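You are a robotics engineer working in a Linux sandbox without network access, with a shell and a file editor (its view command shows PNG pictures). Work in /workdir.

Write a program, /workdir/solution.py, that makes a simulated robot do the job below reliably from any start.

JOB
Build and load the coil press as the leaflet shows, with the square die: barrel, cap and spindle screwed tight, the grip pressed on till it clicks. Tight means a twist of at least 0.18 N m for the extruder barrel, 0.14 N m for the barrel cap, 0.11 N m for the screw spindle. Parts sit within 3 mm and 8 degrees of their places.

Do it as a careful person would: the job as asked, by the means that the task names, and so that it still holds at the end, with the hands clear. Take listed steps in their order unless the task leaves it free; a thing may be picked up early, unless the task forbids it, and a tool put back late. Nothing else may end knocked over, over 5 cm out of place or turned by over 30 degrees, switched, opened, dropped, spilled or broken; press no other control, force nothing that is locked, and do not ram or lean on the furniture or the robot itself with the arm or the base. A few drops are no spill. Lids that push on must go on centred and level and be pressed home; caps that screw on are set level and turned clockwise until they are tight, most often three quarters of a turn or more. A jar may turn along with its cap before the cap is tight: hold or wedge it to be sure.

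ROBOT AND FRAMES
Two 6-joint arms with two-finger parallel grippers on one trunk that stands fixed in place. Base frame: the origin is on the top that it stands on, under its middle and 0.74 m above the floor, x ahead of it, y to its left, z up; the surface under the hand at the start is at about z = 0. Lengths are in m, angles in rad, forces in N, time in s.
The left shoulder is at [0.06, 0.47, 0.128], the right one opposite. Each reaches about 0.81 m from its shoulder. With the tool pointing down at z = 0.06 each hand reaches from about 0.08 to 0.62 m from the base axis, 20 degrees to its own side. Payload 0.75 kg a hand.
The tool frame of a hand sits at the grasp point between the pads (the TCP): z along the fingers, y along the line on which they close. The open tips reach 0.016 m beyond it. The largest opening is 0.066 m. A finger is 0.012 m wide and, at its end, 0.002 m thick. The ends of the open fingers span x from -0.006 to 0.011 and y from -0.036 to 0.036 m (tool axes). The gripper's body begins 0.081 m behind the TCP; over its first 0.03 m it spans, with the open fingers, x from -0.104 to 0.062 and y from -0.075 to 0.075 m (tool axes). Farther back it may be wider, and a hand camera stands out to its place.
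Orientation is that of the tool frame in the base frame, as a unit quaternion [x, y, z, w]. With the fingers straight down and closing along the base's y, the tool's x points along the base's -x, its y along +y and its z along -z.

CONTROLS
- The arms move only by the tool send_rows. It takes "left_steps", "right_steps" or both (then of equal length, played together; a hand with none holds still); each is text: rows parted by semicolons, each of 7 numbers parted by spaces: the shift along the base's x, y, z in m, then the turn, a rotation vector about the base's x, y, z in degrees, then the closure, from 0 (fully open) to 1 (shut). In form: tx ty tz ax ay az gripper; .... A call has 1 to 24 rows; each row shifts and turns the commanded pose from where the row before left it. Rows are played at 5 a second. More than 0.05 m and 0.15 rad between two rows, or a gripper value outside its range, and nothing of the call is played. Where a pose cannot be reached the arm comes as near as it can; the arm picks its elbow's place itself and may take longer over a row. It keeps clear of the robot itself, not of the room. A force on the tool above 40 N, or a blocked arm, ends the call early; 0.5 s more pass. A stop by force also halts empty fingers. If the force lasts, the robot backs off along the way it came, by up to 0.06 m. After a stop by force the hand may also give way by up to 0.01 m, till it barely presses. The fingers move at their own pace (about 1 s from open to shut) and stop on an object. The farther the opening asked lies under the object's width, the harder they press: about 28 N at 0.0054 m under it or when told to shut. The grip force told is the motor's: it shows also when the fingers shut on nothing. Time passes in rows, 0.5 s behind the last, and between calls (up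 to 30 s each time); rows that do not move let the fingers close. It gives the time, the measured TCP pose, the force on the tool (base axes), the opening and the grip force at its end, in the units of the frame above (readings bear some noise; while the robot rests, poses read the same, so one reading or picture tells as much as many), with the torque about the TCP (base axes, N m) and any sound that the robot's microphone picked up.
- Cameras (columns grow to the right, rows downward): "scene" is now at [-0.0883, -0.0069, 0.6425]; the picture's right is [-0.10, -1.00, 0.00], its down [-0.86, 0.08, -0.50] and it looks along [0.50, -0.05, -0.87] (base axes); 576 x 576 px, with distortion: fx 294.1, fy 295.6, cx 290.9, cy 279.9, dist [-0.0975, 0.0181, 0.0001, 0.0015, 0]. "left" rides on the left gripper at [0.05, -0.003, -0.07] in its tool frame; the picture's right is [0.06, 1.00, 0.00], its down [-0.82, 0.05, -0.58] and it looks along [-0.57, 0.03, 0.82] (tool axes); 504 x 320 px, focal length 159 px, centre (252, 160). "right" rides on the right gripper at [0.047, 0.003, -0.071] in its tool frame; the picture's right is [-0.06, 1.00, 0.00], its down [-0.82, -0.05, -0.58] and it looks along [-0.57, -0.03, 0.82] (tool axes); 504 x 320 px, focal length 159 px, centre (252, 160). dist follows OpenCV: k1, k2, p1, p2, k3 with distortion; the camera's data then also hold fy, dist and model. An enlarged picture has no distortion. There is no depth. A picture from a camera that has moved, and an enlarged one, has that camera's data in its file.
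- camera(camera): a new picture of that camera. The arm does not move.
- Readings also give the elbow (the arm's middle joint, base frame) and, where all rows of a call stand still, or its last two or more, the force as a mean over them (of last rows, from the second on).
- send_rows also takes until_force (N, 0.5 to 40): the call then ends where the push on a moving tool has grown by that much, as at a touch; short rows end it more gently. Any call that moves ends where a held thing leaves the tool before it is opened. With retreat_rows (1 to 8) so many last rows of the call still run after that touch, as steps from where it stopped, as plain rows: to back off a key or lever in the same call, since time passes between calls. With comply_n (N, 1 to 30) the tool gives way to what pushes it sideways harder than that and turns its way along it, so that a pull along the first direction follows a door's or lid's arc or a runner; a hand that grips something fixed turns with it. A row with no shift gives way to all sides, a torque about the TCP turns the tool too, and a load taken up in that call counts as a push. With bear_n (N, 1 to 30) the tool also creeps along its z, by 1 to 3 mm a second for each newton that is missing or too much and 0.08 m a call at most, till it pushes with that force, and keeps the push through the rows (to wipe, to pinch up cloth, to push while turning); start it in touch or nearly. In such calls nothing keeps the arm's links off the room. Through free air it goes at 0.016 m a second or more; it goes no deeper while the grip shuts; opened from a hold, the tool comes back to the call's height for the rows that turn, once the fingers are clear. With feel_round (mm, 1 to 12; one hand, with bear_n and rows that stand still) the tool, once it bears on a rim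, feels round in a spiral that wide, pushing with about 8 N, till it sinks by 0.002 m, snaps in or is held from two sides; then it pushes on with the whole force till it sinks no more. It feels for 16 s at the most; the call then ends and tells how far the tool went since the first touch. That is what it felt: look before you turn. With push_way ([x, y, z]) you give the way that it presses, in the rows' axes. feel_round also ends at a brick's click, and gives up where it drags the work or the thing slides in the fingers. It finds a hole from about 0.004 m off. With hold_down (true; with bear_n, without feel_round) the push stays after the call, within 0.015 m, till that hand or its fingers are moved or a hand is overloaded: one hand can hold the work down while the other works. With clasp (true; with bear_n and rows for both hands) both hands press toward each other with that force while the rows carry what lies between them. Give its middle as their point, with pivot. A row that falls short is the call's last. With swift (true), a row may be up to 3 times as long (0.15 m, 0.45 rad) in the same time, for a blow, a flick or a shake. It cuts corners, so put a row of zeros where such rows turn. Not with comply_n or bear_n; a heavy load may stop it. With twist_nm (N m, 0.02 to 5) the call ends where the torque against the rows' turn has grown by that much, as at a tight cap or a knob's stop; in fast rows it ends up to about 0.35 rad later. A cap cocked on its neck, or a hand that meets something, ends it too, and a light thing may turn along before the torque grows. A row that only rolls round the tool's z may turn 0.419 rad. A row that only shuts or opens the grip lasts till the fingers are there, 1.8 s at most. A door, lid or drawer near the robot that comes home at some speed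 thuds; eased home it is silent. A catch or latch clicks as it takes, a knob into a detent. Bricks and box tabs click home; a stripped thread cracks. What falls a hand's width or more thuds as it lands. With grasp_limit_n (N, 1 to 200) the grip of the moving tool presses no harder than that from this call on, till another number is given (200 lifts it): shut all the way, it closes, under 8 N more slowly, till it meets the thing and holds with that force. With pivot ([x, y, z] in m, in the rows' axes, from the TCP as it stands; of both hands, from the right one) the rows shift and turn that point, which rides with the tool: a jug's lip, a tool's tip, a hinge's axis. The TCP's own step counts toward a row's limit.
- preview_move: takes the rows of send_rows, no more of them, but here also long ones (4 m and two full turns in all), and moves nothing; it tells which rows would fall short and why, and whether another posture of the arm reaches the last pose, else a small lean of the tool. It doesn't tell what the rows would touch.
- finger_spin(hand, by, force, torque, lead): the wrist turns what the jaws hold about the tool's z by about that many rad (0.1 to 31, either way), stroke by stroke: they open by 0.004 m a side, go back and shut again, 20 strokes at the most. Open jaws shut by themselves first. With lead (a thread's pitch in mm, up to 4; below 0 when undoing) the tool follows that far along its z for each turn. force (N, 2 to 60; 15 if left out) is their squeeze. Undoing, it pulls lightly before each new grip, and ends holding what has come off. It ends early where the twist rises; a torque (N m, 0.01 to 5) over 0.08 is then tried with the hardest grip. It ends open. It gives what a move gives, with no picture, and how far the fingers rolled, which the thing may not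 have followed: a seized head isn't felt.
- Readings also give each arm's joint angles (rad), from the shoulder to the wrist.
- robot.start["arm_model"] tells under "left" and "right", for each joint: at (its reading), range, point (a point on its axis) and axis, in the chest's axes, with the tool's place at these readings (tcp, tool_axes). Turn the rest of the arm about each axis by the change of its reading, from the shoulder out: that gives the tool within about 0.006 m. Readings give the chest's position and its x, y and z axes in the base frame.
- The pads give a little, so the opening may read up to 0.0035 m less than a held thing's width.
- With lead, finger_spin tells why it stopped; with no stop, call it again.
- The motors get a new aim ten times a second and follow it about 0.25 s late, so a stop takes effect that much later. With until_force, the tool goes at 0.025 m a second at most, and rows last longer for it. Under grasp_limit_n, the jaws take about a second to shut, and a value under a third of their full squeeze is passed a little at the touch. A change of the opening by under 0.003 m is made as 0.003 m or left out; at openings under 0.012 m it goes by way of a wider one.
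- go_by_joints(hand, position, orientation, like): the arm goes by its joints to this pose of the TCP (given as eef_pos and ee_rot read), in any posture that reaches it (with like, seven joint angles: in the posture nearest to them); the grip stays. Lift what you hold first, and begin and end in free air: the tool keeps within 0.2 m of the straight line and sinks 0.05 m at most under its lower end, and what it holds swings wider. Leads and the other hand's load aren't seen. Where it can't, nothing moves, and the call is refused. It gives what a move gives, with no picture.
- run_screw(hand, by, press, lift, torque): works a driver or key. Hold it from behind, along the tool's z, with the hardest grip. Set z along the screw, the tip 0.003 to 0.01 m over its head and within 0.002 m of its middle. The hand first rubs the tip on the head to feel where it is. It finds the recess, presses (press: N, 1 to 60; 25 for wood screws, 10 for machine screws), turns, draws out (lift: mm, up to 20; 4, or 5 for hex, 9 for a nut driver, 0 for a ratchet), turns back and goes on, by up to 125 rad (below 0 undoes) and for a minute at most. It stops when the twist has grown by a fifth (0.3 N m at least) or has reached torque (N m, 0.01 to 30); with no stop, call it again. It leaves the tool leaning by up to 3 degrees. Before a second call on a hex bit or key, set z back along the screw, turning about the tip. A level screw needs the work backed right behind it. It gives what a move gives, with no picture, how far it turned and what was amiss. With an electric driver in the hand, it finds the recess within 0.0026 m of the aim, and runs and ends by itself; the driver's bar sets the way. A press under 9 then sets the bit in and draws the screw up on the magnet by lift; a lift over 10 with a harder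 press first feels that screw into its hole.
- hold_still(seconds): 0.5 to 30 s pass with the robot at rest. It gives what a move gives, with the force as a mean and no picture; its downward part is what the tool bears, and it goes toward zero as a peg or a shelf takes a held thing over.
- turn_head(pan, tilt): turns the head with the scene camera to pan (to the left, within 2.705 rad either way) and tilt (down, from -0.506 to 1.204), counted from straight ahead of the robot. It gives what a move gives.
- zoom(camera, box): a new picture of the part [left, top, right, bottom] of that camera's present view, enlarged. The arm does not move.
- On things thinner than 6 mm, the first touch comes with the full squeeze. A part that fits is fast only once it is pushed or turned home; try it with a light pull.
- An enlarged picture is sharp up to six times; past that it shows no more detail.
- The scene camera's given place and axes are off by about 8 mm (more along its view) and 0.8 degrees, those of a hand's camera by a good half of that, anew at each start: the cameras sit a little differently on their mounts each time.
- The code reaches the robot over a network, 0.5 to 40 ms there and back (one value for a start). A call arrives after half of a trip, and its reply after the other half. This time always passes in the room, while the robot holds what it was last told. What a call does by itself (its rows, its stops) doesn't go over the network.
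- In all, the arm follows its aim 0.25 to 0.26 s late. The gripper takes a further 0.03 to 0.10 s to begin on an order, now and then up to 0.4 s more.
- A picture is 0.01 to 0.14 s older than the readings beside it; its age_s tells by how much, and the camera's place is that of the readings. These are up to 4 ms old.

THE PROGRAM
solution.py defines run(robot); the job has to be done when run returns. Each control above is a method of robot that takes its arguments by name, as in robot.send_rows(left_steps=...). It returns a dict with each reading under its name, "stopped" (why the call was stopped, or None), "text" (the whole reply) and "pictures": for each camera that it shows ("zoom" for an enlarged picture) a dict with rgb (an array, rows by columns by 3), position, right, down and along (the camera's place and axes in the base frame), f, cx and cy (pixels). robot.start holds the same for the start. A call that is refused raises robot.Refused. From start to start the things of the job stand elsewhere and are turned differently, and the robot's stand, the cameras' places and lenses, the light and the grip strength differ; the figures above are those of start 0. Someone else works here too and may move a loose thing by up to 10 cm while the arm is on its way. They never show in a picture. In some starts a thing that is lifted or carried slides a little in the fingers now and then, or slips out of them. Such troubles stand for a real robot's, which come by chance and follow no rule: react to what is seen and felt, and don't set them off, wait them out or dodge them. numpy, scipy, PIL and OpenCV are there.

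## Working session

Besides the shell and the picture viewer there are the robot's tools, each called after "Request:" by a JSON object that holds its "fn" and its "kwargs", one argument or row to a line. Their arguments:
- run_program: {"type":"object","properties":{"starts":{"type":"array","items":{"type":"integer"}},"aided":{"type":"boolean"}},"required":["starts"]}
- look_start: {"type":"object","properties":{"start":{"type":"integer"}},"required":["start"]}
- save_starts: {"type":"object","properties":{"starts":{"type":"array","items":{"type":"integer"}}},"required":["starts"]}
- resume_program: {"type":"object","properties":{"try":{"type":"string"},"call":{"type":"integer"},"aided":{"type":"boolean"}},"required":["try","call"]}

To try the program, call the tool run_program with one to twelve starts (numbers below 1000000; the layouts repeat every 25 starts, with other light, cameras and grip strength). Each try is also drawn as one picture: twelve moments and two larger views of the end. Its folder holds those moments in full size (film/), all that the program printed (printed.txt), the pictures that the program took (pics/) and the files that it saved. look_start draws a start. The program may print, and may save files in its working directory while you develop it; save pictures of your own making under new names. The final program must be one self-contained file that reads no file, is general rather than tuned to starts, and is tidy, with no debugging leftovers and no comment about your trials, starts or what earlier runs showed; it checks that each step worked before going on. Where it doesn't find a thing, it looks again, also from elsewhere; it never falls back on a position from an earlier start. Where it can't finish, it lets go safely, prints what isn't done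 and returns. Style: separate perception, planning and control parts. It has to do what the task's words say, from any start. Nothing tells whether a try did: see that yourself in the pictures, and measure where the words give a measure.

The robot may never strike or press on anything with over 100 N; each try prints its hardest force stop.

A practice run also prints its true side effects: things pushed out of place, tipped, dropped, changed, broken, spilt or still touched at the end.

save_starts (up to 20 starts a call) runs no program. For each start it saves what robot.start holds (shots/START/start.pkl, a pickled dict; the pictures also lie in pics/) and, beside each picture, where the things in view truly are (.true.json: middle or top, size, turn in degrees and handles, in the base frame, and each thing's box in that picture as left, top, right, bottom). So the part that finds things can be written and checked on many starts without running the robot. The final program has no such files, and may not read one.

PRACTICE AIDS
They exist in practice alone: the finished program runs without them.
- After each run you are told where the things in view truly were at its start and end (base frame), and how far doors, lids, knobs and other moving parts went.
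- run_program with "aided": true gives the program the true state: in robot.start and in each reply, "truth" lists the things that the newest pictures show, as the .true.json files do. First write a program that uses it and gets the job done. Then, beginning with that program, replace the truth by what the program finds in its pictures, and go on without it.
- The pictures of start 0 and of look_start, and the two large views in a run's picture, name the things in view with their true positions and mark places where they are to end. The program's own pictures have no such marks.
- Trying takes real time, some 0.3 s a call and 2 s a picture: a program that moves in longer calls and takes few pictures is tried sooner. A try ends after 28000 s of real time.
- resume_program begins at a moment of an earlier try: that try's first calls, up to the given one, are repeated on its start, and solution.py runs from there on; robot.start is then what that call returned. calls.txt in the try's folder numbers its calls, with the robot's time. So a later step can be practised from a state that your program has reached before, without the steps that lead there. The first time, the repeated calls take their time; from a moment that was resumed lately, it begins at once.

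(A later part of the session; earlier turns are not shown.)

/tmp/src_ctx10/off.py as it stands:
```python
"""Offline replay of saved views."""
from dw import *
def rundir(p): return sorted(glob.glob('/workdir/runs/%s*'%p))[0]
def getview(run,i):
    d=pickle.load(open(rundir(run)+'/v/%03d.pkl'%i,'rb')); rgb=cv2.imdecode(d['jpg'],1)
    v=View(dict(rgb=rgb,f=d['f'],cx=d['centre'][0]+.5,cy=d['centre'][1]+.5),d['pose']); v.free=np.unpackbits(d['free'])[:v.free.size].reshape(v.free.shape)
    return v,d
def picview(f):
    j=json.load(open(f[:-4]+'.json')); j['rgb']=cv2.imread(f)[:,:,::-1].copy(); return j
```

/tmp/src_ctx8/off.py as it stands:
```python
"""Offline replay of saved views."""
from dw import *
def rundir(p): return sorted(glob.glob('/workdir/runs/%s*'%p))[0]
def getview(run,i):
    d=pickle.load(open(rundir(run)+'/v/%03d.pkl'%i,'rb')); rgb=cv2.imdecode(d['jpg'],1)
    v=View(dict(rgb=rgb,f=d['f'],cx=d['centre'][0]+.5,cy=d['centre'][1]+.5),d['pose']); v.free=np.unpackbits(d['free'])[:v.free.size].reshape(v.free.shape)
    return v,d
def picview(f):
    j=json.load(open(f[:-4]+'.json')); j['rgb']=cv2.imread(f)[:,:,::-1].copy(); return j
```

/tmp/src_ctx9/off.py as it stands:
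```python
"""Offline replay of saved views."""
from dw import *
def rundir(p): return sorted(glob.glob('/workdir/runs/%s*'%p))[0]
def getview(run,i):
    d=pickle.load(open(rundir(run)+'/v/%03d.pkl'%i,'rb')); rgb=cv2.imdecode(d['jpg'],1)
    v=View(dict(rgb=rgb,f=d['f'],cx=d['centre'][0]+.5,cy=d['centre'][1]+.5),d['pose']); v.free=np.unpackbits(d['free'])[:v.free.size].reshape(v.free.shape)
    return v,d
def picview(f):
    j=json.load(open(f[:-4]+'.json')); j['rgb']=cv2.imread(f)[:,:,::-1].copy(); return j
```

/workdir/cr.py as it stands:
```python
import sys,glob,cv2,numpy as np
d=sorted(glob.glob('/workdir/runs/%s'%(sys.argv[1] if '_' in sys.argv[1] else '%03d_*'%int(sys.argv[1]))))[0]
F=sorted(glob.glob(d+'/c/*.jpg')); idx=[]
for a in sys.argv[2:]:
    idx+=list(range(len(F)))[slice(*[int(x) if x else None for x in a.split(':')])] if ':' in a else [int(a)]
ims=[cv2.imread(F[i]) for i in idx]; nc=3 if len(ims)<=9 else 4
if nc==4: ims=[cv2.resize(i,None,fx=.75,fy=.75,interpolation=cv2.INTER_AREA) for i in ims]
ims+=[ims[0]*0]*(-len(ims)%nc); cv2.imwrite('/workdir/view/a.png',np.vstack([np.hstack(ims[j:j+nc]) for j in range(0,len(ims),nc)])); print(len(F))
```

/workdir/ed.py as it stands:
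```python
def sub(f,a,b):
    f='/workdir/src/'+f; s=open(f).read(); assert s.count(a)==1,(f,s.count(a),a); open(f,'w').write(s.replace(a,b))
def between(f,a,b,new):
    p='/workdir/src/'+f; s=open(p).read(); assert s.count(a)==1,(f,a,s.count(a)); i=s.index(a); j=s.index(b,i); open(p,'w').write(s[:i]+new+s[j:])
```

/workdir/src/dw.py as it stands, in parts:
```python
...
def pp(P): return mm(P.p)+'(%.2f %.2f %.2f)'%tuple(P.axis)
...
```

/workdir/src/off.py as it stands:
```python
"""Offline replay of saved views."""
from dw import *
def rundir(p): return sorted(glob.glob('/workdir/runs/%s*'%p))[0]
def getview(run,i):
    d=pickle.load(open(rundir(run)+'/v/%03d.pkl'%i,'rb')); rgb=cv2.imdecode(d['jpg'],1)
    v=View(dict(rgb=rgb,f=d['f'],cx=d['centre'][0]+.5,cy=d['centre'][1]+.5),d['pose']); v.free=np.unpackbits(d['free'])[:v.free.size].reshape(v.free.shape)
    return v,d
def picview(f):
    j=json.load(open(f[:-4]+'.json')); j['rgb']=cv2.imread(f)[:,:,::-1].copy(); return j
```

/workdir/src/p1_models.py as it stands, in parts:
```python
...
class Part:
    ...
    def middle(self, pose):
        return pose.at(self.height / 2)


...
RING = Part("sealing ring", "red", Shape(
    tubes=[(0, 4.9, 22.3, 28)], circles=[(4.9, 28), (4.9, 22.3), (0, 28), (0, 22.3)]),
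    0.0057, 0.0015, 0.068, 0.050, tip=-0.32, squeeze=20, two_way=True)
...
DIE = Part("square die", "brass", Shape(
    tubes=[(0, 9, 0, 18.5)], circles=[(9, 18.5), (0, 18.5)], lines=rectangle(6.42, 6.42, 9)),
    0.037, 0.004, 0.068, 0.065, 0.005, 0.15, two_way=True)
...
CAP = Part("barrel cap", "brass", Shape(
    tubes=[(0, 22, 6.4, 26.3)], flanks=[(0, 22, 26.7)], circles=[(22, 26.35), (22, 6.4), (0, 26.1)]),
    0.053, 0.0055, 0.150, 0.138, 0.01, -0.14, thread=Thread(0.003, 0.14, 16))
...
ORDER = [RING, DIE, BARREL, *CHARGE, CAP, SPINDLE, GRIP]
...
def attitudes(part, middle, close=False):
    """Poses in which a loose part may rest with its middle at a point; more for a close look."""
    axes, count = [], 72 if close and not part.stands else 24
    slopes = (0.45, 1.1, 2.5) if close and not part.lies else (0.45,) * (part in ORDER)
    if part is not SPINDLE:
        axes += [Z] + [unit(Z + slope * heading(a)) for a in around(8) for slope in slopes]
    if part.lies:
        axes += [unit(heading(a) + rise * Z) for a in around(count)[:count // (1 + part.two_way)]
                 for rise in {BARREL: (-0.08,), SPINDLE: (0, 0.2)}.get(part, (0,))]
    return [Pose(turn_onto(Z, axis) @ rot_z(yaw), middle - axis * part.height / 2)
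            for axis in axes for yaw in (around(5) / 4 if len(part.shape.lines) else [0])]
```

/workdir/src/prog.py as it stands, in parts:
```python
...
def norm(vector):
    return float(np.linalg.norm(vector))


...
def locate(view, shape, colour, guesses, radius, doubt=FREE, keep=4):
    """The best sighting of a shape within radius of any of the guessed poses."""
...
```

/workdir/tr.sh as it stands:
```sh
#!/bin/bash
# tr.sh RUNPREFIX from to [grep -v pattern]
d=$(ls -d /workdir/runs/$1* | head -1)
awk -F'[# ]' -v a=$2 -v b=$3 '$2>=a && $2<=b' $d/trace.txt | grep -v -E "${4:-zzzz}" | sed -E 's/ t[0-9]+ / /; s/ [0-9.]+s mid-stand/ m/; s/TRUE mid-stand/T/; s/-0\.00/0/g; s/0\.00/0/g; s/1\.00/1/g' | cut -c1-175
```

```bash
cd /workdir; cat > exp/s10.py <<'E'
import sys; sys.path.insert(0,'/workdir/src')
from off import *
def one(run,i,verbose):
    v,d=getview(run,i); part=d['part']
    if d['radius']!=0.03 or part.lies or part not in ORDER or len(d['guesses'])<9: return
    mid=part.middle(d['guesses'][0]); t=time.process_time()
    col=part.colour if d['shape'] is part.shape or d['shape'].screen is None else None
    o=locate(v,d['shape'],col,d['guesses'],0.03,d['doubt']); t1=time.process_time()
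    r=locate(v,d['shape'],col,attitudes(part,mid,True),0.03,d['doubt']); t2=time.process_time()
    diff=norm(part.middle(r.pose)-part.middle(o.pose))>0.002 or abs(r.score-o.score)>0.03
    if verbose or diff: print(run,i,part.name,'old e%.2f s%.2f'%(o.edges,o.score),pp(o.pose),'new e%.2f s%.2f'%(r.edges,r.score),pp(r.pose),'%.1f %.1fs'%(t1-t,t2-t1),flush=True)
    return 1
if sys.argv[1]=='a':
    for i in range(19,46): one('063_start407',i,True)
else:
    n=0
    for rd in sorted(sum((glob.glob('/workdir/runs/%s*'%a) for a in sys.argv[1:]),[])):
        run=os.path.basename(rd)
        for f in sorted(glob.glob(rd+'/v/*.pkl')):
            n+=one(run,int(f[-7:-4]),False) or 0
    print(n)
E
export OMP_NUM_THREADS=1; (python exp/s10.py a > /tmp/a.txt 2>&1 &) ; timeout 550 python exp/s10.py 063 060 | cut -c1-200; cat /tmp/a.txt | cut -c14-200
```

```text
060_start244 143 black hand grip old e0.69 s0.58 [517.1 224.5 21.6](-0.18 0.12 0.98) new e0.67 s0.60 [524.4 216.9 26.7](-0.55 0.51 0.66) 0.2 0.3s
060_start326 109 black hand grip old e0.63 s0.61 [490.7 233.5 22.3](-0.08 0.03 1.00) new e0.70 s0.66 [491.7 233.2 21.4](-0.12 0.04 0.99) 0.2 0.2s
063_start309 109 black hand grip old e0.72 s0.70 [592.7 235.6 14.9](0.00 0.01 1.00) new e0.74 s0.74 [592.9 236.1 14.5](-0.01 -0.01 1.00) 0.2 0.3s
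063_start309 113 black hand grip old e0.61 s0.55 [435.5 10.1 28.3](-0.03 -0.07 1.00) new e0.49 s0.41 [435.5 10.0 20.4](-0.04 0.47 0.88) 0.3 0.3s
063_start309 114 black hand grip old e0.64 s0.58 [437.7 13.1 29.7](-0.16 -0.26 0.95) new e0.62 s0.57 [435.8 8.1 27.9](-0.07 0.13 0.99) 0.3 0.3s
063_start309 118 black hand grip old e0.39 s0.23 [419.0 21.6 43.8](0.28 -0.27 0.92) new e0.40 s0.24 [437.3 25.4 49.0](-0.65 -0.67 0.35) 0.3 0.3s
063_start309 119 black hand grip old e0.34 s0.29 [418.9 2.8 36.4](-0.05 0.53 0.84) new e0.33 s0.28 [414.2 15.9 36.3](0.51 0.53 0.68) 0.3 0.3s
063_start403 135 black hand grip old e0.71 s0.68 [532.8 202.0 22.5](-0.14 0.16 0.98) new e0.66 s0.64 [533.0 202.6 22.7](-0.16 0.13 0.98) 0.1 0.1s
063_start407 22 sealing ring old e0.39 s0.38 [518.8 -84.0 89.7](-0.36 -0.09 0.93) new e0.44 s0.46 [533.3 -69.8 69.4](-0.69 -0.59 0.42) 0.5 0.6s
063_start407 24 sealing ring old e0.46 s0.42 [511.4 -72.1 68.4](0.29 -0.46 0.84) new e0.93 s0.93 [512.0 -72.6 68.5](-0.78 0.18 0.60) 0.5 0.6s
063_start407 26 sealing ring old e0.49 s0.51 [535.6 -75.9 72.6](-0.22 -0.31 0.92) new e0.44 s0.46 [536.3 -74.7 74.9](-0.65 -0.60 0.46) 0.3 0.3s
063_start407 27 sealing ring old e0.38 s0.30 [513.5 -74.1 70.5](0.38 -0.36 0.86) new e0.92 s0.88 [512.2 -72.2 68.5](-0.78 0.18 0.60) 0.2 0.2s
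063_start407 28 sealing ring old e0.38 s0.28 [515.4 -72.3 66.4](0.41 -0.28 0.87) new e0.49 s0.48 [512.2 -72.6 69.4](0.52 -0.50 0.69) 0.2 0.3s
063_start407 29 sealing ring old e0.47 s0.37 [512.0 -72.3 68.2](0.41 -0.47 0.79) new e0.92 s0.87 [511.9 -72.3 68.4](-0.78 0.18 0.60) 0.2 0.3s
063_start407 30 sealing ring old e0.37 s0.21 [522.3 -77.9 74.9](-0.09 -0.49 0.87) new e0.42 s0.38 [512.1 -72.6 71.1](0.69 -0.59 0.42) 0.2 0.2s
063_start407 31 sealing ring old e0.40 s0.23 [521.4 -81.5 80.2](-0.06 -0.38 0.92) new e0.46 s0.34 [510.9 -72.3 71.3](0.62 -0.62 0.47) 0.2 0.2s
063_start407 32 sealing ring old e0.33 s0.18 [523.5 -69.8 59.2](0.06 -0.11 0.99) new e0.91 s0.83 [512.9 -72.1 68.4](-0.78 0.17 0.60) 0.2 0.3s
063_start407 34 sealing ring old e0.45 s0.44 [534.5 -76.3 72.6](-0.19 -0.32 0.93) new e0.43 s0.44 [538.2 -69.8 64.6](-0.01 -0.16 0.99) 0.3 0.3s
063_start407 36 sealing ring old e0.48 s0.47 [512.5 -72.7 68.8](0.05 -0.51 0.86) new e0.92 s0.92 [512.4 -72.5 68.6](-0.78 0.18 0.60) 0.3 0.4s
063_start407 37 sealing ring old e0.35 s0.22 [518.5 -75.1 72.6](-0.49 -0.01 0.87) new e0.50 s0.48 [512.0 -72.7 69.1](0.66 -0.63 0.41) 0.2 0.3s
063_start407 38 sealing ring old e0.40 s0.21 [518.6 -82.3 85.4](-0.34 -0.05 0.94) new e0.52 s0.50 [511.8 -72.5 69.0](0.66 -0.63 0.40) 0.2 0.3s
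063_start407 39 sealing ring old e0.37 s0.25 [518.4 -66.3 57.3](-0.59 0.03 0.81) new e0.90 s0.81 [512.2 -72.3 67.9](-0.78 0.18 0.60) 0.2 0.2s
063_start407 40 sealing ring old e0.52 s0.50 [512.6 -73.1 69.1](-0.07 -0.51 0.86) new e0.90 s0.87 [512.1 -72.5 68.6](-0.78 0.18 0.60) 0.2 0.3s
063_start407 41 sealing ring old e0.44 s0.40 [516.3 -71.4 65.0](-0.08 -0.36 0.93) new e0.90 s0.88 [512.2 -72.5 68.7](-0.78 0.18 0.60) 0.3 0.3s
063_start407 42 sealing ring old e0.52 s0.51 [512.1 -72.8 69.3](-0.13 -0.48 0.87) new e0.92 s0.88 [512.4 -72.4 68.6](-0.78 0.18 0.60) 0.3 0.3s
063_start411 123 black hand grip old e0.64 s0.62 [587.2 271.1 18.7](-0.61 0.09 0.79) new e0.60 s0.60 [592.6 273.5 22.3](-0.81 -0.01 0.59) 0.2 0.2s
063_start411 124 black hand grip old e0.65 s0.63 [579.7 268.7 16.4](-0.00 0.29 0.96) new e0.64 s0.64 [593.1 273.0 23.5](-0.84 0.01 0.55) 0.2 0.2s
063_start411 125 black hand grip old e0.63 s0.59 [583.7 268.4 11.2](-0.01 0.28 0.96) new e0.59 s0.61 [593.0 273.1 23.2](-0.83 0.01 0.55) 0.2 0.2s
063_start411 129 black hand grip old e0.45 s0.31 [627.6 272.2 29.1](0.01 0.19 0.98) new e0.37 s0.30 [614.1 273.3 34.0](0.19 0.16 0.97) 0.3 0.3s
063_start411 130 black hand grip old e0.51 s0.39 [621.7 278.8 22.3](-0.01 -0.29 0.96) new e0.32 s0.28 [617.1 276.3 30.4](0.24 -0.01 0.97) 0.3 0.3s
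063_start416 123 black hand grip old e0.44 s0.39 [412.0 1.4 18.8](0.18 0.26 0.95) new e0.54 s0.54 [413.7 7.4 21.6](-0.03 -0.27 0.96) 0.3 0.3s
063_start421 110 black hand grip old e0.55 s0.54 [415.2 -8.5 27.2](-0.04 -0.41 0.91) new e0.58 s0.57 [413.9 -16.6 25.2](0.05 0.11 0.99) 0.3 0.3s
063_start422 104 black hand grip old e0.38 s0.33 [678.2 209.8 4.0](0.23 -0.27 0.94) new e0.61 s0.52 [667.8 208.6 16.3](0.91 -0.09 0.40) 0.2 0.2s
063_start422 108 black hand grip old e0.49 s0.46 [419.5 9.7 28.7](0.23 -0.16 0.96) new e0.43 s0.38 [419.8 7.5 29.8](0.23 -0.07 0.97) 0.2 0.2s
194
20 sealing ring old e0.39 s0.40 [513.1 -73.8 70.2](0.31 -0.35 0.88) new e0.39 s0.39 [513.1 -73.8 70.2](0.31 -0.35 0.88) 0.5 0.4s
22 sealing ring old e0.39 s0.38 [518.8 -84.0 89.7](-0.36 -0.09 0.93) new e0.44 s0.46 [533.3 -69.8 69.4](-0.69 -0.59 0.42) 0.3 0.3s
24 sealing ring old e0.46 s0.42 [511.4 -72.1 68.4](0.29 -0.46 0.84) new e0.93 s0.93 [512.0 -72.6 68.5](-0.78 0.18 0.60) 0.3 0.4s
26 sealing ring old e0.49 s0.51 [535.6 -75.9 72.6](-0.22 -0.31 0.92) new e0.44 s0.46 [536.3 -74.7 74.9](-0.65 -0.60 0.46) 0.3 0.5s
27 sealing ring old e0.38 s0.30 [513.5 -74.1 70.5](0.38 -0.36 0.86) new e0.92 s0.88 [512.2 -72.2 68.5](-0.78 0.18 0.60) 0.3 0.3s
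28 sealing ring old e0.38 s0.28 [515.4 -72.3 66.4](0.41 -0.28 0.87) new e0.49 s0.48 [512.2 -72.6 69.4](0.52 -0.50 0.69) 0.2 0.2s
29 sealing ring old e0.47 s0.37 [512.0 -72.3 68.2](0.41 -0.47 0.79) new e0.92 s0.87 [511.9 -72.3 68.4](-0.78 0.18 0.60) 0.2 0.2s
30 sealing ring old e0.37 s0.21 [522.3 -77.9 74.9](-0.09 -0.49 0.87) new e0.42 s0.38 [512.1 -72.6 71.1](0.69 -0.59 0.42) 0.2 0.2s
31 sealing ring old e0.40 s0.23 [521.4 -81.5 80.2](-0.06 -0.38 0.92) new e0.46 s0.34 [510.9 -72.3 71.3](0.62 -0.62 0.47) 0.2 0.2s
32 sealing ring old e0.33 s0.18 [523.5 -69.8 59.2](0.06 -0.11 0.99) new e0.91 s0.83 [512.9 -72.1 68.4](-0.78 0.17 0.60) 0.2 0.2s
34 sealing ring old e0.45 s0.44 [534.5 -76.3 72.6](-0.19 -0.32 0.93) new e0.43 s0.44 [538.2 -69.8 64.6](-0.01 -0.16 0.99) 0.3 0.3s
36 sealing ring old e0.48 s0.47 [512.5 -72.7 68.8](0.05 -0.51 0.86) new e0.92 s0.92 [512.4 -72.5 68.6](-0.78 0.18 0.60) 0.4 0.3s
37 sealing ring old e0.35 s0.22 [518.5 -75.1 72.6](-0.49 -0.01 0.87) new e0.50 s0.48 [512.0 -72.7 69.1](0.66 -0.63 0.41) 0.2 0.2s
38 sealing ring old e0.40 s0.21 [518.6 -82.3 85.4](-0.34 -0.05 0.94) new e0.52 s0.50 [511.8 -72.5 69.0](0.66 -0.63 0.40) 0.2 0.2s
39 sealing ring old e0.37 s0.25 [518.4 -66.3 57.3](-0.59 0.03 0.81) new e0.90 s0.81 [512.2 -72.3 67.9](-0.78 0.18 0.60) 0.2 0.4s
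40 sealing ring old e0.52 s0.50 [512.6 -73.1 69.1](-0.07 -0.51 0.86) new e0.90 s0.87 [512.1 -72.5 68.6](-0.78 0.18 0.60) 0.2 0.2s
41 sealing ring old e0.44 s0.40 [516.3 -71.4 65.0](-0.08 -0.36 0.93) new e0.90 s0.88 [512.2 -72.5 68.7](-0.78 0.18 0.60) 0.2 0.2s
42 sealing ring old e0.52 s0.51 [512.1 -72.8 69.3](-0.13 -0.48 0.87) new e0.92 s0.88 [512.4 -72.4 68.6](-0.78 0.18 0.60) 0.2 0.2s
45 sealing ring old e0.90 s0.85 [512.2 -72.2 68.5](-0.78 0.18 0.60) new e0.90 s0.86 [512.2 -72.2 68.6](-0.78 0.18 0.60) 0.3 0.3s
```

```bash
cd /workdir; ./tr.sh 063_start411 160 235 | grep -v "place \|delivery\|foot" | cut -c1-170
```

```text
#161  c35 r square die [531.2 -99.1 77.4](0 -0.01 1) e0.77 c1 s0.73 d [-1.0 -0.0 0.4] m [-1.0 -0.0 69.9] T [-1.0 0.0 70.0] y-163 t0
#161   on press [0.3 1.0 65.4](-0.01 0 1) yaw 1
#161 >> The square die is in place.
#161 checkpoint 2 call 161
#161 ===== extruder barrel wall 640
#164  c36 r ruder barrel [353.8 -222.2 39.4](0.98 -0.02 -0.21) e0.58 c1 s0.28 d [-15.4 27.3 -6.0] m [-132.1 -123.9 17.5] T [-335.0 -273.0 13.0] y3 t95
#165  c37 r ruder barrel [353.8 -231.5 38.5](0.98 -0.02 -0.21) e0.58 c1 s0.26 d [-15.4 18.0 -6.9] m [-132.0 -133.2 16.6] T [-335.0 -273.0 13.0] y3 t95
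#166  c38 r ruder barrel [356.3 -216.6 69.1](0.97 0.01 -0.23) e0.61 c0.97 s0.34 d [-10.5 35.4 8.2] m [-129.8 -117.1 46.2] T [-335.0 -273.0 13.0] y3 t95
#167  c39 r ruder barrel [343.7 -229.9 -2.9](0.98 -0.02 -0.21) e0.54 c1 s0.25 d [-28.1 18.5 -34.0] m [-142.2 -131.5 -25.0] T [-335.0 -273.0 13.0] y3 t95
#169  c40 r ruder barrel [351.3 -265.5 35.6](0.98 -0.02 -0.19) e0.54 c1 s0.24 d [-17.7 -16.1 -8.8] m [-134.4 -167.3 14.7] T [-335.0 -273.0 13.0] y3 t95
#170  c41 r ruder barrel [356.8 -270.2 41.3](1 -0.02 -0.02) e0.35 c1 s0.25 d [-11.3 -20.7 5.0] m [-127.9 -171.9 28.5] T [-335.0 -273.0 13.0] y3 t95
#171  c42 r ruder barrel [354.0 -285.9 51.6](0.99 -0.04 -0.15) e0.41 c1 s0.28 d [-11.8 -38.5 -5.9] m [-131.4 -188.5 32.4] T [-335.0 -273.0 13.0] y3 t95
#172  c43 r ruder barrel [438.5 -262.2 -12.5](-0.99 0.02 0.15) e0.29 c1 s0.24 d [-27.0 -9.8 -26.1] m [-140.8 -162.2 -17.3] T [-335.0 -273.0 13.0] y3 t95
#172 >> Trouble: the extruder barrel is not where it was seen.
#172 SEARCH extruder barrel
#180 survey 66.2s
#184  c44 r ruder barrel [194.3 -411.6 27.9](-0.05 1 -0.08) e0.80 c0.98 s0.80 d [-1.9 7.0 0.9] m [-340.5 -265.1 12.1] T [-335.0 -273.0 13.0] y3 t95
#184   ferry right 13.6 s cost 2.4
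#184 PICK r extruder barrel cost 2.4 lean -90 tool [ 0.   -0.08 -1.  ] -> [414.9 -205.2 38.8](0.50 -0.87 0)
#187  c45 r ruder barrel [194.0 -411.7 28.0](-0.05 0.99 -0.09) e0.81 c1 s0.80 d [-0.3 -0.2 -0.3] m [-340.8 -265.3 11.8] T [-335.0 -273.0 13.0] y3 t95
#190 shut 200 op 40.5 F 31
#192  c46 r ruder barrel [194.0 -409.3 68.5](-0.07 1 -0.07) e0.74 c1 s0.69 d [0.7 -0.4 -0.4] m [-341.4 -262.9 53.3] T [-335.0 -270.0 54.0] y4 t94
#192 held [-44.9 0.3 12.3](1 -0.01 -0.01) op 0.0405
#192 picked held [-44.9 0.3 12.3](1 -0.01 -0.01) op 0.0405
#192 LAY r extruder barrel [414.9 -205.2 38.8](0.50 -0.87 0)
#193 STOP stopped in row 24 (right hand): the force on the tool passed its limit at 40 N (the readings are from after th
#193 >> Trouble: stopped in row 24 (right hand): the force on the tool passed its limit at 40 N (the readings are from after the stop); the commanded pose is now the meas
#194  c47 r ruder barrel [169.0 -443.5 113.9](-0.23 0.97 0.12) e0.43 c1 s0.35 d [0.5 6.3 -5.1] m [-374.1 -298.4 107.6] T [-369.0 -298.0 107.0] y11 t65
#195  c48 r ruder barrel [160.5 -438.6 128.6](-0.17 0.96 -0.23) e0.38 c1 s0.35 d [-5.0 10.4 -7.6] m [-379.8 -293.9 105.7] T [-368.0 -297.0 107.0] y11 t66
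#195 held [-44.9 0.3 12.3](1 -0.01 -0.01) op 0.0389
#195   ferry right 14.3 s cost 2.4
#195 LAY r extruder barrel [414.9 -205.2 38.8](0.50 -0.87 0)
#196 STOP stopped in row 5 (right hand): the held thing left the tool; the commanded pose is now the measured one
#196 >> Trouble: stopped in row 5 (right hand): the held thing left the tool; the commanded pose is now the measured one.
#197 >> Trouble: the extruder barrel slipped out of the fingers.
#197 SEARCH extruder barrel
#205 survey 57.2s
#208  c49 r ruder barrel [294.3 -365.9 27.8](0.02 1 -0.08) e0.77 c0.98 s0.78 d [-0.8 3.7 -0.6] m [-236.9 -219.4 12.2] T [-232.0 -224.0 13.0] y143 t95
#208   ferry right 18.4 s cost 2.4
#208 PICK r extruder barrel cost 2.4 lean 60 tool [ 0.01  0.43 -0.9 ] -> [414.9 -205.2 38.8](0.50 -0.87 0)
#213  c50 r ruder barrel [294.6 -366.9 28.6](0.02 1 -0.09) e0.68 c1 s0.64 d [0.2 -1.0 0.1] m [-236.8 -220.4 12.3] T [-232.0 -224.0 13.0] y143 t95
#216 shut 200 op 41.1 F 31
#218  c51 r ruder barrel [293.4 -364.7 71.8](0.02 1 -0.08) e0.72 c1 s0.67 d [0.6 -0.5 -0.1] m [-238.0 -218.2 55.9] T [-233.0 -222.0 56.0] y141 t94
#218 held [40.7 -0.4 -10.6](-0.87 0.01 0.49) op 0.0411
#218 picked held [40.7 -0.4 -10.6](-0.87 0.01 0.49) op 0.0411
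#218 LAY r extruder barrel [414.9 -205.2 38.8](0.50 -0.87 0)
#223  c52 r ruder barrel [414.7 -203.4 75.9](0.49 -0.87 0.01) e0.70 c1 s0.65 d [-0.1 0.1 -0.0] m [-94.1 -145.5 64.4] T [-90.0 -148.0 65.0] y42 t89
#223 held [40.8 -0.3 -10.7](-0.87 0 0.49) op 0.0411
#231  c53 r ruder barrel [405.1 -214.4 41.1](0.55 -0.83 -0.10) e0.76 c0.97 s0.76 d [-6.3 -7.2 -2.1] m [-101.2 -154.7 24.5] T [-98.0 -156.0 24.0] y-129 t95
#231 PICK r extruder barrel cost 1.6 lean 52 tool [-0.38  0.58 -0.72] -> [532.3 -99.2 79.9](0 0 1)
#234  c54 r ruder barrel [404.9 -213.9 40.5](0.55 -0.83 -0.09) e0.67 c1 s0.59 d [-0.2 0.4 -0.4] m [-101.4 -154.3 24.2] T [-98.0 -156.0 24.0] y-129 t95
```

```bash
cd /workdir; cat > /tmp/e.py <<'E'
from ed import *
sub('p1_models.py','''    slopes = (0.45, 1.1, 2.5) if close and not part.lies else (0.45,) * (part in ORDER)
''','''    slopes = (0.45, 1.1, 2.5) if close and part in (RING, DIE, CAP) else (0.45,) * (part in ORDER)
''')
E
PYTHONPATH=. python /tmp/e.py; python build.py; cat src/p3_planning.py
```

```text
# ======================================================================================
# Planning
# ======================================================================================

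JOINTS = [0, 1, 3, 4, 5, 6]     # the readings list a third joint that these arms lack
LIMIT_MARGINS = np.array([0.17, 0.06, 0.17, 0.17, 0.17, 0.17])
DETOUR = 9                      # the cost of having to lay a part down once more
HOVER = 0.04                    # height from which the hand comes down on a thing


class Chain:
    """Kinematics of one arm: waist, shoulder, elbow and a spherical wrist."""

    def __init__(self, start, hand):
        model = start["arm_model"][hand]
        points = np.array(model["point"]) + start["chest position"]
        at = np.array(model["at"])[JOINTS]
        self.limits = np.array(model["range"])[JOINTS]
        self.sense = np.sign(model["axis"][0][2])
        self.shoulder = points[1]
        upper = points[3] - points[1]
        self.upper, self.fore = norm(upper), norm(points[5] - points[3])
        self.hand = norm(np.add(model["tcp"], start["chest position"]) - points[5])
        self.crook = np.arctan2(upper @ heading(self.sense * at[0]), upper[2]) - at[1]

    def links(self, q):
        """The elbow's place, the wrist's place and the tool's pose."""
        waist = rot_z(self.sense * q[0])
        elbow = self.shoulder + waist @ rot_y(q[1] + self.crook)[:, 2] * self.upper
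        forearm = waist @ rot_y(q[1] + q[2])
        wrist = elbow + forearm[:, 2] * self.fore
        R = forearm @ rot_z(self.sense * q[3]) @ rot_y(q[4]) @ rot_z(self.sense * q[5])
        return elbow, wrist, Pose(R, wrist + R[:, 2] * self.hand)

    def forward(self, q):
        return self.links(q)[2]

    def jacobian(self, q, point):
        """How a point of the tool frame shifts, and the tool turns, with each joint."""
        tool = self.forward(q)
        moved = [self.forward(q + nudge) for nudge in 1e-5 * np.eye(6)]
        return np.array([np.r_[pose(point) - tool(point), rotvec(pose.R @ tool.R.T)]
                         for pose in moved]).T / 1e-5

    def stretch(self, pose):
        """How much of its full length the arm needs for a pose."""
        return norm(pose.at(-self.hand) - self.shoulder) / (self.upper + self.fore)

    def inverse(self, pose):
        """Joint angles for a pose, or as near to it as the arm stretches."""
        wrist = pose.at(-self.hand) - self.shoulder
        azimuth, out, span = np.arctan2(wrist[1], wrist[0]), norm(wrist[:2]), norm(wrist)
        cosine = (self.upper ** 2 + span ** 2 - self.fore ** 2) / (2 * self.upper * span)
        upper = np.arctan2(out, wrist[2]) - np.arccos(np.clip(cosine, -1, 1))
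        fore = np.arctan2(out - self.upper * np.sin(upper), wrist[2] - self.upper * np.cos(upper))
        rest = (rot_z(azimuth) @ rot_y(fore)).T @ pose.R
        return np.array([self.sense * azimuth, upper - self.crook, fore - upper + self.crook,
                         self.sense * np.arctan2(rest[1, 2], rest[0, 2]),
                         np.arccos(np.clip(rest[2, 2], -1, 1)),
                         self.sense * np.arctan2(rest[2, 1], -rest[2, 0])])

    def strain(self, pose):
        """How awkward a pose is: 0 is easy, infinity is out of range or singular."""
        q, stretch = self.inverse(pose), self.stretch(pose)
        room = (np.minimum(q - self.limits[:, 0], self.limits[:, 1] - q) - LIMIT_MARGINS).min()
        if not 0.3 < stretch < 0.985 or room < 0 or q[4] < 0.2:
            return np.inf
        return (12 * max(stretch - 0.87, 0) + 30 * max(stretch - 0.96, 0) + max(0.33 - room, 0)
                + 1.5 * max(0.6 - q[4], 0) + 0.1 * abs(q[3]) + 0.05 * abs(q[5]))

    def dead_band(self, q):
        """Each joint's mean of command minus reading, and half the width of its dead band."""
        _, wrist, tool = self.links(q)
        near, far = np.array([wrist - self.shoulder, tool.p - self.shoulder]) @ heading(self.sense * q[0])
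        lever = max(0.525 * near + 0.475 * far - 0.45, -0.25)
        return (np.array([0, -17.1 - 62.4 * lever, -10.6 - 15 * (far - near), 0, 0, 0]) / 1000,
                np.array([2.9, 18.7 + 28.3 * lever, 8.5, 1.8, 2.8, 3.3]) / 1000)

    def facing(self, point, lean=0.0, roll=0.0, swing=0.0):
        """A tool pose: pointing down, leant outward (or swung aside from that), rolled."""
        out = point - self.shoulder
        R = rot_z(np.arctan2(out[1], out[0]) + swing) @ rot_y(np.pi - lean) @ rot_z(roll)
        return Pose(R, point)


def hand_spheres(opening, load=()):
    """The gripper, and the points of what it holds, as rows of x, y, z, radius."""
    body = [(x, y, z) for x in np.linspace(-0.104, 0.062, 8) for y in np.linspace(-0.075, 0.075, 7)
            for z in (-0.081, -0.111) if x > -0.06 or abs(y) < 0.04]
    fingers = np.hstack([np.vstack([TIPS + side * opening / 2 * Y, finger_points(opening, side)])
                         for side in (1, -1)])
    points = np.vstack([fingers.reshape(-1, 3), np.reshape(load, (-1, 3))])
    bulges = [(0.05, 0, -0.07, 0.017), (-0.075, 0, -0.125, 0.035), (0, 0, -0.135, 0.05),
              (0, 0, -0.17, 0.045)]
    return np.vstack([np.column_stack([points, np.zeros(len(points))]),
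                      np.column_stack([body, np.full(len(body), 0.003)]), bulges])


def arm_spheres(chain, q, hand):
    elbow, wrist, tool = chain.links(q)
    flanks = np.outer([0.026, -0.026], heading(chain.sense * q[0] + np.pi / 2))
    return np.vstack([np.column_stack([tool(hand[:, :3]), hand[:, 3]]),
                      np.linspace([*wrist, 0.045], [*elbow, 0.045], 9),
                      *(np.linspace([*elbow + flank, 0.04], [*chain.shoulder + flank, 0.04], 10)[:-3]
                        for flank in flanks)])


class World:
    """Where everything stands, as far as it is known."""

    def __init__(self):
        self.places = {}        # pose of each loose or built-in part, and of the fixtures
        self.built = []
        self.mishaps = []       # tool poses at which looking for or grasping a part has failed

    def press(self):
        """The shape of the press's top parts as built so far, in the stand's frame."""
        layers = [STAND, *self.built]
        drawn = [part for part in layers if part is STAND or part.thread][-2:]
        return stacked([(part.shape, part.seat) for part in drawn],
                       [(part.shape, part.seat) for part in layers if part not in drawn])

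    def floor(self, points, margin=0.0):
        """The height of the table or the board under points, the board widened by a margin."""
        local = np.abs(self.places[BOARD].inv(points))
        return BOARD.height * (local < BOARD.shape.bounds[1] + margin)[..., :2].all(-1)

    def rested(self, part, pose, eye, leeway):
        """A sighted pose, moved along the line of sight until it rests on the floor, within a leeway."""
        if (np.abs(self.places[STAND].inv(part.middle(pose))[:2]) < STAND.shape.bounds[1][:2]).all():
            return pose
        points, sight = pose(part.shape.hull), part.middle(pose) - eye
        sunk = (self.floor(points, -0.006) - points[:, 2]).max()
        raised = (points[:, 2] - self.floor(points, 0.006)).min()
        lift = max(sunk - leeway / 2, 0) - max(raised - leeway - 0.009 * (part in RAILS), 0)
        return pose.shifted(lift * sight / min(sight[2], -0.5 * norm(sight)))

    def neighbours(self, part, gap):
        """The small things that are less than a gap away from a loose part."""
        outline = self.places[part](part.shape.hull)
        return [other for other, pose in self.places.items()
                if other in ORDER + BYSTANDERS and other not in [part, *self.built]
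                and other.shape.distance(pose.inv(outline)).min() < gap]

    def may_lean(self, part, pose):
        """Whether rails, the board's edge or a thing next to it could prop a part up."""
        outline = pose(part.shape.hull)
        spheres = np.column_stack([outline, np.zeros(len(outline))])
        return (part in RAILS or self.floor(outline, 0.004).max() > self.floor(outline, -0.004).min()
                or self.clearance(spheres, [part, BOARD], False) < 0.003)

    def misgiving(self, tool):
        """How often something has gone wrong at a tool pose like this one."""
        return sum(norm(tool.p - other.p) < 0.06 and (tool.R * other.R).sum() > 2.75
                   for other in self.mishaps)

    def move_press(self, stand):
        self.places[STAND] = stand
        self.places.update({part: stand.shifted(part.seat * Z) for part in self.built})

    def clearance(self, spheres, ignore=(), table=True):
        """The least gap, up to 0.1, between the spheres and any thing not ignored."""
        points, radii = spheres[:, :3], spheres[:, 3]
        gap = min(float((points[:, 2] - radii).min()), 0.1) if table else 0.1
        for thing, pose in self.places.items():
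            if thing not in ignore:
                local = pose.inv(points)
                low, high = thing.shape.bounds
                near = np.maximum(low - local, local - high).max(1) - radii < gap
                if near.any():
                    gap = min(gap, float((thing.shape.distance(local[near]) - radii[near]).min()))
        return gap


def joint_span(a, b):
    return float((np.abs(b - a) * [2.2, 2.2, 1.6, 1, 1, 0.8]).max())


def grasp(part, azimuth, lean, side=1):
    """A tool pose in a part's frame, leaning from its axis; the ring is taken by its wall."""
    R = rot_z(azimuth) @ rot_y(np.pi - lean)
    height = part.hold - ((TIPS - PINCH) @ R[2]).min()
    return Pose(R, height * Z) @ Pose(p=side * 0.02515 * Y * (part is RING) - PINCH)


def grasps(part, pose):
    """Ways to take a part from above: a cost, its pose with x turned downhill, a grasp of that."""
    leans = np.radians([-120, -105, -90, -78, -65, -50, -35, -20, 0,
                        15, 24, 32, 40, 46, 52, 56, 59.5, 62, 65, 71, 77, 90, 105, 120])
    for end in ends(part, pose):
        if end.axis[2] < 0.9:
            end = end @ Pose(rot_z(np.arctan2(-end.R[2, 1], -end.R[2, 0])))
        upright = end.axis[2] > 0.75
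        spare = part.height - part.hold - 0.006 if upright and part.stands else 0
        rises = np.arange(0, 0.04, 0.013) if part is BARREL else np.arange(0, max(spare, 0.001), 0.0039)
        for azimuth, lean, side in product(around(36 if upright else 72), leans,
                                           (1, -1)[:1 + (part is RING)]):
            way = grasp(part, azimuth, lean, side)
            R = end.R @ way.R
            slant = np.arccos(-R[2, 2].clip(-1, 1))
            if slant < 1.14 and abs(R[2, 1]) < 0.5:
                cost = (1.5 * abs(R[2, 1]) + 0.4 * slant + 20 * max(slant - 1.06, 0)
                        + 0.5 * max(way.R[2, 0], 0))
                for rise in rises:
                    yield cost + 100 * rise, end, way.shifted(rise * Z)


def bearing(tool):
    """The azimuth that a tool faces, square to the line on which its fingers close."""
    return float(np.arctan2(-tool.R[0, 1], tool.R[1, 1]))


def approach_width(part, spare=0.016):
    return min(part.width + spare, FULL_OPENING)


@dataclass
class Carry:
    """A way to bring a part from one pose to another in one grasp."""
    cost: float
    source: Pose = None
    grasp: Pose = None
    target: Pose = None
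    opening: float = None       # of the fingers as they come down on it


class Planner:
    """Finds postures, routes and grasps for one arm that keep clear of the world."""

    def __init__(self, world, arm):
        self.world, self.arm, self.chain = world, arm, arm.chain
        self.hand = arm.spheres()
        self.efforts, self.known = {}, {}       # what has been worked out already

    def gap(self, q, hand=None, ignore=()):
        spheres = arm_spheres(self.chain, q, self.hand if hand is None else hand)
        return self.world.clearance(spheres, ignore)

    def route(self, goal):
        """Joint postures that lead to the goal posture, raising the arm where need be, or None."""
        start = self.arm.q
        ends = [(q, min(self.gap(q), 0.025) - 0.003) for q in (start, goal)]

        def clear(a, b, margin):
            return all(self.gap(q) >= min(margin, *(gap + 0.06 * joint_span(q, end)
                                                    for end, gap in ends))
                       for q in np.linspace(a, b, 2 + int(joint_span(a, b) / 0.05)))

        def raised(q, by):
            return np.clip(q + by * np.array([0, -1, 0.2, 0, 0.5, 0]), *self.chain.limits.T)

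        lifts = sorted(product((0, 0.12, 0.25, 0.45, 0.7), repeat=2), key=sum)
        detours = [[raised(start, a), raised(goal, b)] for a, b in lifts]
        chance = np.random.default_rng(0)
        for a, b in lifts[3:] * 3:
            via = raised((start + goal) / 2, 0.4) + chance.normal(0, 0.3, 6) * [1, 1, 1, 0, 0, 0]
            detours.append([raised(start, a), via, raised(goal, b)])
        for margin, detour in product((0.025, 0.012, 0.004), detours):
            corners = [start, *detour, goal]
            if all(clear(a, b, margin) for a, b in zip(corners, corners[1:])):
                return corners[1:]
        return None

    def escape(self):
        """A tool pose next to the present one at which the arm has more room."""
        steps = 0.015 * np.array(list(product((0, -1, 1), (0, -1, 1), (1, 0))))
        return max(map(self.arm.pose.shifted, steps), key=lambda tool: self.gap(self.chain.inverse(tool)))

    def viewpoints(self, point, distances=(0.085, 0.13, 0.2), slant=0.0):
        """Tool poses from which the hand's camera sees a point well, the easiest first.

        slant is the angle from the vertical that the line of sight should have at least.
        """
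        found = []
        for distance, lean, roll, swing in product(distances, (0, 0.3, 0.6, 0.9),
                                                   np.arange(-3, 4) * 0.85, (0, -0.7, 0.7)):
            tool = self.chain.facing(point, lean, roll, swing) @ Pose(p=(-0.015, 0, -distance))
            askew = angle_between(point - tool(self.arm.mount.p), -Z)
            cost = (self.chain.strain(tool) + 0.6 * max(askew - 0.4, 5 * (slant - askew), 0)
                    + 0.2 * lean + 3 * distance + 0.5 * self.world.misgiving(tool))
            if ((lean or not swing) and cost < np.inf and askew < 1.05
                    and self.gap(self.chain.inverse(tool)) > 0.03):
                found.append((cost, tool))
        return [tool for _, tool in sorted(found, key=lambda entry: entry[0])]

    def overviews(self, point):
        """Tool poses from which the hand's camera looks nearly straight down on a point."""
        found, inward = [], unit((self.chain.shoulder - point) * [1, 1, 0])
        for slant, lean, roll, swing in product((0.1, 0.2, 0.3), (0, 0.3, 0.6, 0.9, 1.1),
                                                np.arange(-6, 7) * 0.45, (0, -0.6, 0.6)):
            R = self.chain.facing(point, lean, roll, swing).R
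            tool = Pose(R, point + 0.1 * (Z + slant * inward) - R @ self.arm.mount.p)
            view = self.arm.outlook(tool)
            off_centre = np.abs(2 * view.project(point) / view.size - 1).max()
            cost = self.chain.strain(tool) + 3 * slant + 0.5 * off_centre
            if cost < np.inf and off_centre < 0.7 and self.gap(self.chain.inverse(tool)) > 0.015:
                if self.arm.mask(view, tool).shows(view.project([point]))[0]:
                    found.append((cost, tool))
        return [tool for _, tool in sorted(found, key=lambda entry: entry[0])]

    def vantages(self, tool, shape, pose, level):
        """Poses near a tool pose that show a shape past the load, above all from a level up."""
        aside, found = tool.R[:, 1], []
        for side, back, up in product((0, 0.035, -0.035, 0.065, -0.065), (0, 0.03, 0.06, -0.03),
                                      (0.02, 0.045, 0.07)):
            near = tool.shifted(side * aside - back * np.cross(aside, Z) + up * Z)
            if self.chain.strain(near) < np.inf and self.gap(self.chain.inverse(near)) > 0.008:
                view = self.arm.mask(self.arm.outlook(near), near)
                points, pixels, _ = edges_in_picture(view, shape, pose, 3)
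                shown = view.shows(pixels)
                steep = unit(view.pose.p - [*pose.p[:2], level])[2]
                worth = shown.mean() + np.mean([0, *shown[points[:, 2] > level]]) + min(steep, 0.55)
                found.append((5 * norm(near.p - tool.p) - worth, near))
        return [near for _, near in sorted(found, key=lambda entry: entry[0])]

    def has_room(self, part, tool, opening=None, hover=HOVER):
        """Whether the hand can come straight down to a part at this tool pose, and shut."""
        margin = min(part.hold / 2, 0.002)
        hand = np.vstack([hand_spheres(opening or approach_width(part)),
                          hand_spheres(part.width)[:20]])
        return all(self.chain.strain(tool.shifted(up * Z)) < np.inf
                   and self.gap(self.chain.inverse(tool.shifted(up * Z)), hand, [part]) > margin
                   for up in (0, hover / 2, hover))

    def reaches(self, part, spot):
        """Whether the hand can come down on a spot at all."""
        return any(self.has_room(part, self.chain.facing(spot + 0.03 * Z, lean, 0, swing))
                   for lean, swing in product((0.7, 1.0, 0.4), (0, 0.5, -0.5, 1, -1)))

    def effort(self, part, tool):
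        """The cost of letting a part go at this tool pose; it is infinite without room."""
        key = (part, *np.round(np.r_[200 * tool.p, 20 * tool.R[:, :2].ravel()]))
        if key not in self.efforts:
            cost = self.chain.strain(tool) + 0.3 * angle_between(tool.axis, -Z)
            hover = HOVER if tool.p[2] < 0.15 else HOVER / 2     # high up, the reach is short
            fits = cost < np.inf and self.has_room(part, tool.shifted(0.004 * Z), None, hover)
            self.efforts[key] = cost if fits else np.inf
        return self.efforts[key]

    def first_turn(self, part, tool):
        """Cost and angle of turning a part in the grasp that brought it, so that its thread takes."""
        options, worst = [], 0
        for angle in (0, 0.5, 1):
            turned = tool.turned(rot_z(-angle), self.world.places[STAND].p)
            worst = max(worst, self.effort(part, turned)) if worst < np.inf else worst
            options.append((worst + 1.2 * (1 - angle), angle))
        return min(options)

    def setting(self, part, way, targets):
        """The cost and pose of the easiest target for a part in this grasp."""
        def cost(target):
            if part.thread and target.p[2] > part.entry:    # on the press
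                return self.first_turn(part, target @ way)[0]
            return self.effort(part, target @ way)

        return min(((cost(target), target) for target in targets), key=lambda pair: pair[0],
                   default=(np.inf, None))

    def picks(self, part, source):
        """The grasps of a part that the hand has room for, as carries with no target, easiest first."""
        outline = source(part.shape.hull)
        lift = np.clip((self.world.floor(outline) - outline[:, 2]).max(), 0, 0.003) * Z
        options = [Carry(cost + self.chain.strain(end @ way) + 0.7 * self.world.misgiving(end @ way), end, way)
                   for cost, end, way in grasps(part, source)]
        tight = [replace(pick, cost=pick.cost + 1.5, opening=approach_width(part, 0.006)) for pick in options]
        for pick in sorted(options + tight, key=lambda pick: pick.cost):
            tool = (pick.source @ pick.grasp).shifted(lift)
            if pick.cost < np.inf and self.has_room(part, tool, pick.opening):
                yield replace(pick, opening=pick.opening or approach_width(part))

    def carry(self, part, source, targets):
        """The easiest way to take a part to one of the targets(grasp); its cost may be infinite."""
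        self.known[source], picks = tee(self.known.get(source) or self.picks(part, source))
        best = Carry(np.inf)
        for pick in picks:
            if pick.cost + 0.2 >= best.cost:
                break
            setting, target = self.setting(part, pick.grasp, targets(pick.grasp))
            best = min(best, replace(pick, cost=pick.cost + 1.5 * setting, target=target),
                       key=lambda carry: carry.cost)
        return best

    def upright(self, point, way, swings=(0, 18, -18, 34, -34, 50, -50, 70, -70, 150, -150)):
        """Upright poses at a point that turn a grasp of the part to various bearings."""
        ahead = bearing(self.chain.facing(point))
        return [Pose(rot_z(ahead + swing - bearing(way)), point) for swing in np.radians(swings)]

    def entries(self, part, way):
        """The poses in which a part in this grasp can begin to enter the press."""
        stand = self.world.places[STAND]
        if part is DIE:
            return [Pose(rot_z(yaw), stand.at(part.entry)) for yaw in around(4, stand.yaw)]
        if part is RING:    # it is drawn taut across the arm, where that is soft
            return self.upright(stand.at(part.entry), way, (0, 15, -15, 30, -30))
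        return self.upright(stand.at(part.entry), way)

    def delivery(self, part, source):
        """The easiest way to take a part straight to the press, with the camera above its rim."""
        def targets(way):
            return self.entries(part, way) if way.axis[2] < (-0.42 if part.stands else -0.3) else []

        return self.carry(part, source, targets)

    def unloading(self):
        """A way to set the load down on any free spot, held as it is, whatever its attitude."""
        part, held = self.arm.part, self.arm.held
        for lean, spot in product((0.6, 0.3, 0.9, 0), free_spots(self.world, part, [self.arm])):
            load = self.chain.facing(spot, lean) @ held
            load = load.shifted(spot - [*part.middle(load)[:2], load(part.shape.hull)[:, 2].min()])
            if self.has_room(part, (load @ held.inv).shifted(0.004 * Z)):
                return Carry(0, None, held.inv, load)
        raise Trouble(f"there is no room to put down the {part.name}")

    def stroke(self, part, pose):
        """Lean, first bearing and angle of a long and easy stroke for screwing a part."""
        ahead, found = bearing(self.chain.facing(pose.p)), []
        for lean, half, swing in product(np.radians([15, 24, 32, 40, 48, 56]),
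                                         (0.75, 0.6, 0.45, 0.3), (0, 0.3, -0.3)):
            tools = [Pose(p=pose.p) @ grasp(part, ahead + swing + k * half, lean)
                     for k in (1, 0.5, 0, -0.5, -1)]
            cost = max(map(self.chain.strain, tools)) - 1.5 * half + 0.2 * lean
            found.append((cost, tools, (lean, ahead + swing + half, 2 * half)))
        for cost, tools, stroke in sorted(found, key=lambda entry: entry[0]):
            if cost < np.inf and all(self.has_room(part, tool) for tool in tools):
                return stroke
        raise Trouble(f"the hand has no room to turn the {part.name}")


def free_spots(world, part, arms):
    """Places of the board with room for a part, the one that the arms reach best first."""
    board, found = world.places[BOARD], []
    radius = max(part.shape.bounds[1][0], part.height / 2)
    for x, y in product(np.arange(-0.3, 0.301, 0.02), np.arange(-0.11, 0.111, 0.02)):
        spot = board([x, y, BOARD.height])
        room = world.clearance(np.array([[*spot + 0.02 * Z, 0]]), [part, BOARD], False) - radius
        if room > 0.012 and abs(y) + radius < 0.135:
            reach = max(norm(spot - arm.chain.shoulder) for arm in arms)
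            found.append((reach - 1.5 * min(room, 0.045), spot))
    spots = []
    for _, spot in sorted(found, key=lambda entry: entry[0]):
        if all(norm(spot - other) > 0.035 for other in spots):
            spots.append(spot)
    return spots


def ferrying(world, part, arm, builder, limit=np.inf):
    """The easiest way for an arm to lay a part where the builder, or itself, can take it on.

    Its cost is infinite if there is none under the limit.
    """
    mover, taker = Planner(world, arm), Planner(world, builder)
    stages = [(spot, taker) for spot in free_spots(world, part, [arm, builder])
              if mover.reaches(part, spot) and taker.reaches(part, spot)][:10]
    if arm is not builder:
        stages += [(spot, mover) for spot in free_spots(world, part, [arm])
                   if mover.reaches(part, spot)][:4]
    level = Pose(rot_y(np.pi / 2), (-part.height / 2, 0, part.shape.bounds[1][0]))
    choices = [([Pose(p=spot)], taker) for spot, taker in stages if part.stands]
    choices += [([Pose(rot_z(yaw), spot) @ level for yaw in around(12)], taker)
                for spot, taker in stages if part.lies]
    best = Carry(np.inf)
    for count, (rests, taker) in enumerate(choices):
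        if min(best.cost, limit) < min(2.4 + 0.4 * count, DETOUR):
            break
        for rest in rests:
            def targets(way):
                return mover.upright(rest.p, way) if rest.axis[2] > 0.9 else [rest]

            if arm.part:
                cost, target = mover.setting(part, arm.held.inv, targets(arm.held.inv))
                carry = Carry(1.5 * cost, None, arm.held.inv, target)
            else:
                carry = mover.carry(part, world.places[part], targets)
            if carry.cost + 0.5 < min(best.cost, limit):
                carry.cost = max(carry.cost, 1.2) + min(taker.delivery(part, rest).cost, DETOUR)
                best = carry if carry.cost < min(best.cost, limit) else best
    return best
```

```bash
cd /workdir; ls runs/063_start411 | head -30; ls runs/063_start411/film; python cr.py runs/063_start411 45 46 47 48
```

```text
c
calls.txt
ck_0.pkl
ck_1.pkl
ck_2.pkl
ck_3.pkl
ck_4.pkl
ck_5.pkl
ck_6.pkl
ck_7.pkl
ck_8.pkl
ck_setup.pkl
film
film.png
log.pkl
pics
printed.txt
solution.py
survey18.jpg
survey180.jpg
survey205.jpg
survey376.jpg
survey767.jpg
trace.txt
v
00_0s.png
01_75s.png
02_123s.png
03_213s.png
04_300s.png
05_445s.png
06_658s.png
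07_902s.png
08_1190s.png
09_1470s.png
10_1722s.png
11_1950s.pngTraceback (most recent call last):
  File "/workdir/cr.py", line 2, in <module>
    d=sorted(glob.glob('/workdir/runs/%s'%(sys.argv[1] if '_' in sys.argv[1] else '%03d_*'%int(sys.argv[1]))))[0]
      ~~~~~~~~~~~~~~~~~~~~~~~~~~~~~~~~~~~~~~~~~~~~~~~~~~~~~~~~~~~~~~~~~~~~~~~~~~~~~~~~~~~~~~~~~~~~~~~~~~~~~~~~^^^
IndexError: list index out of range
```

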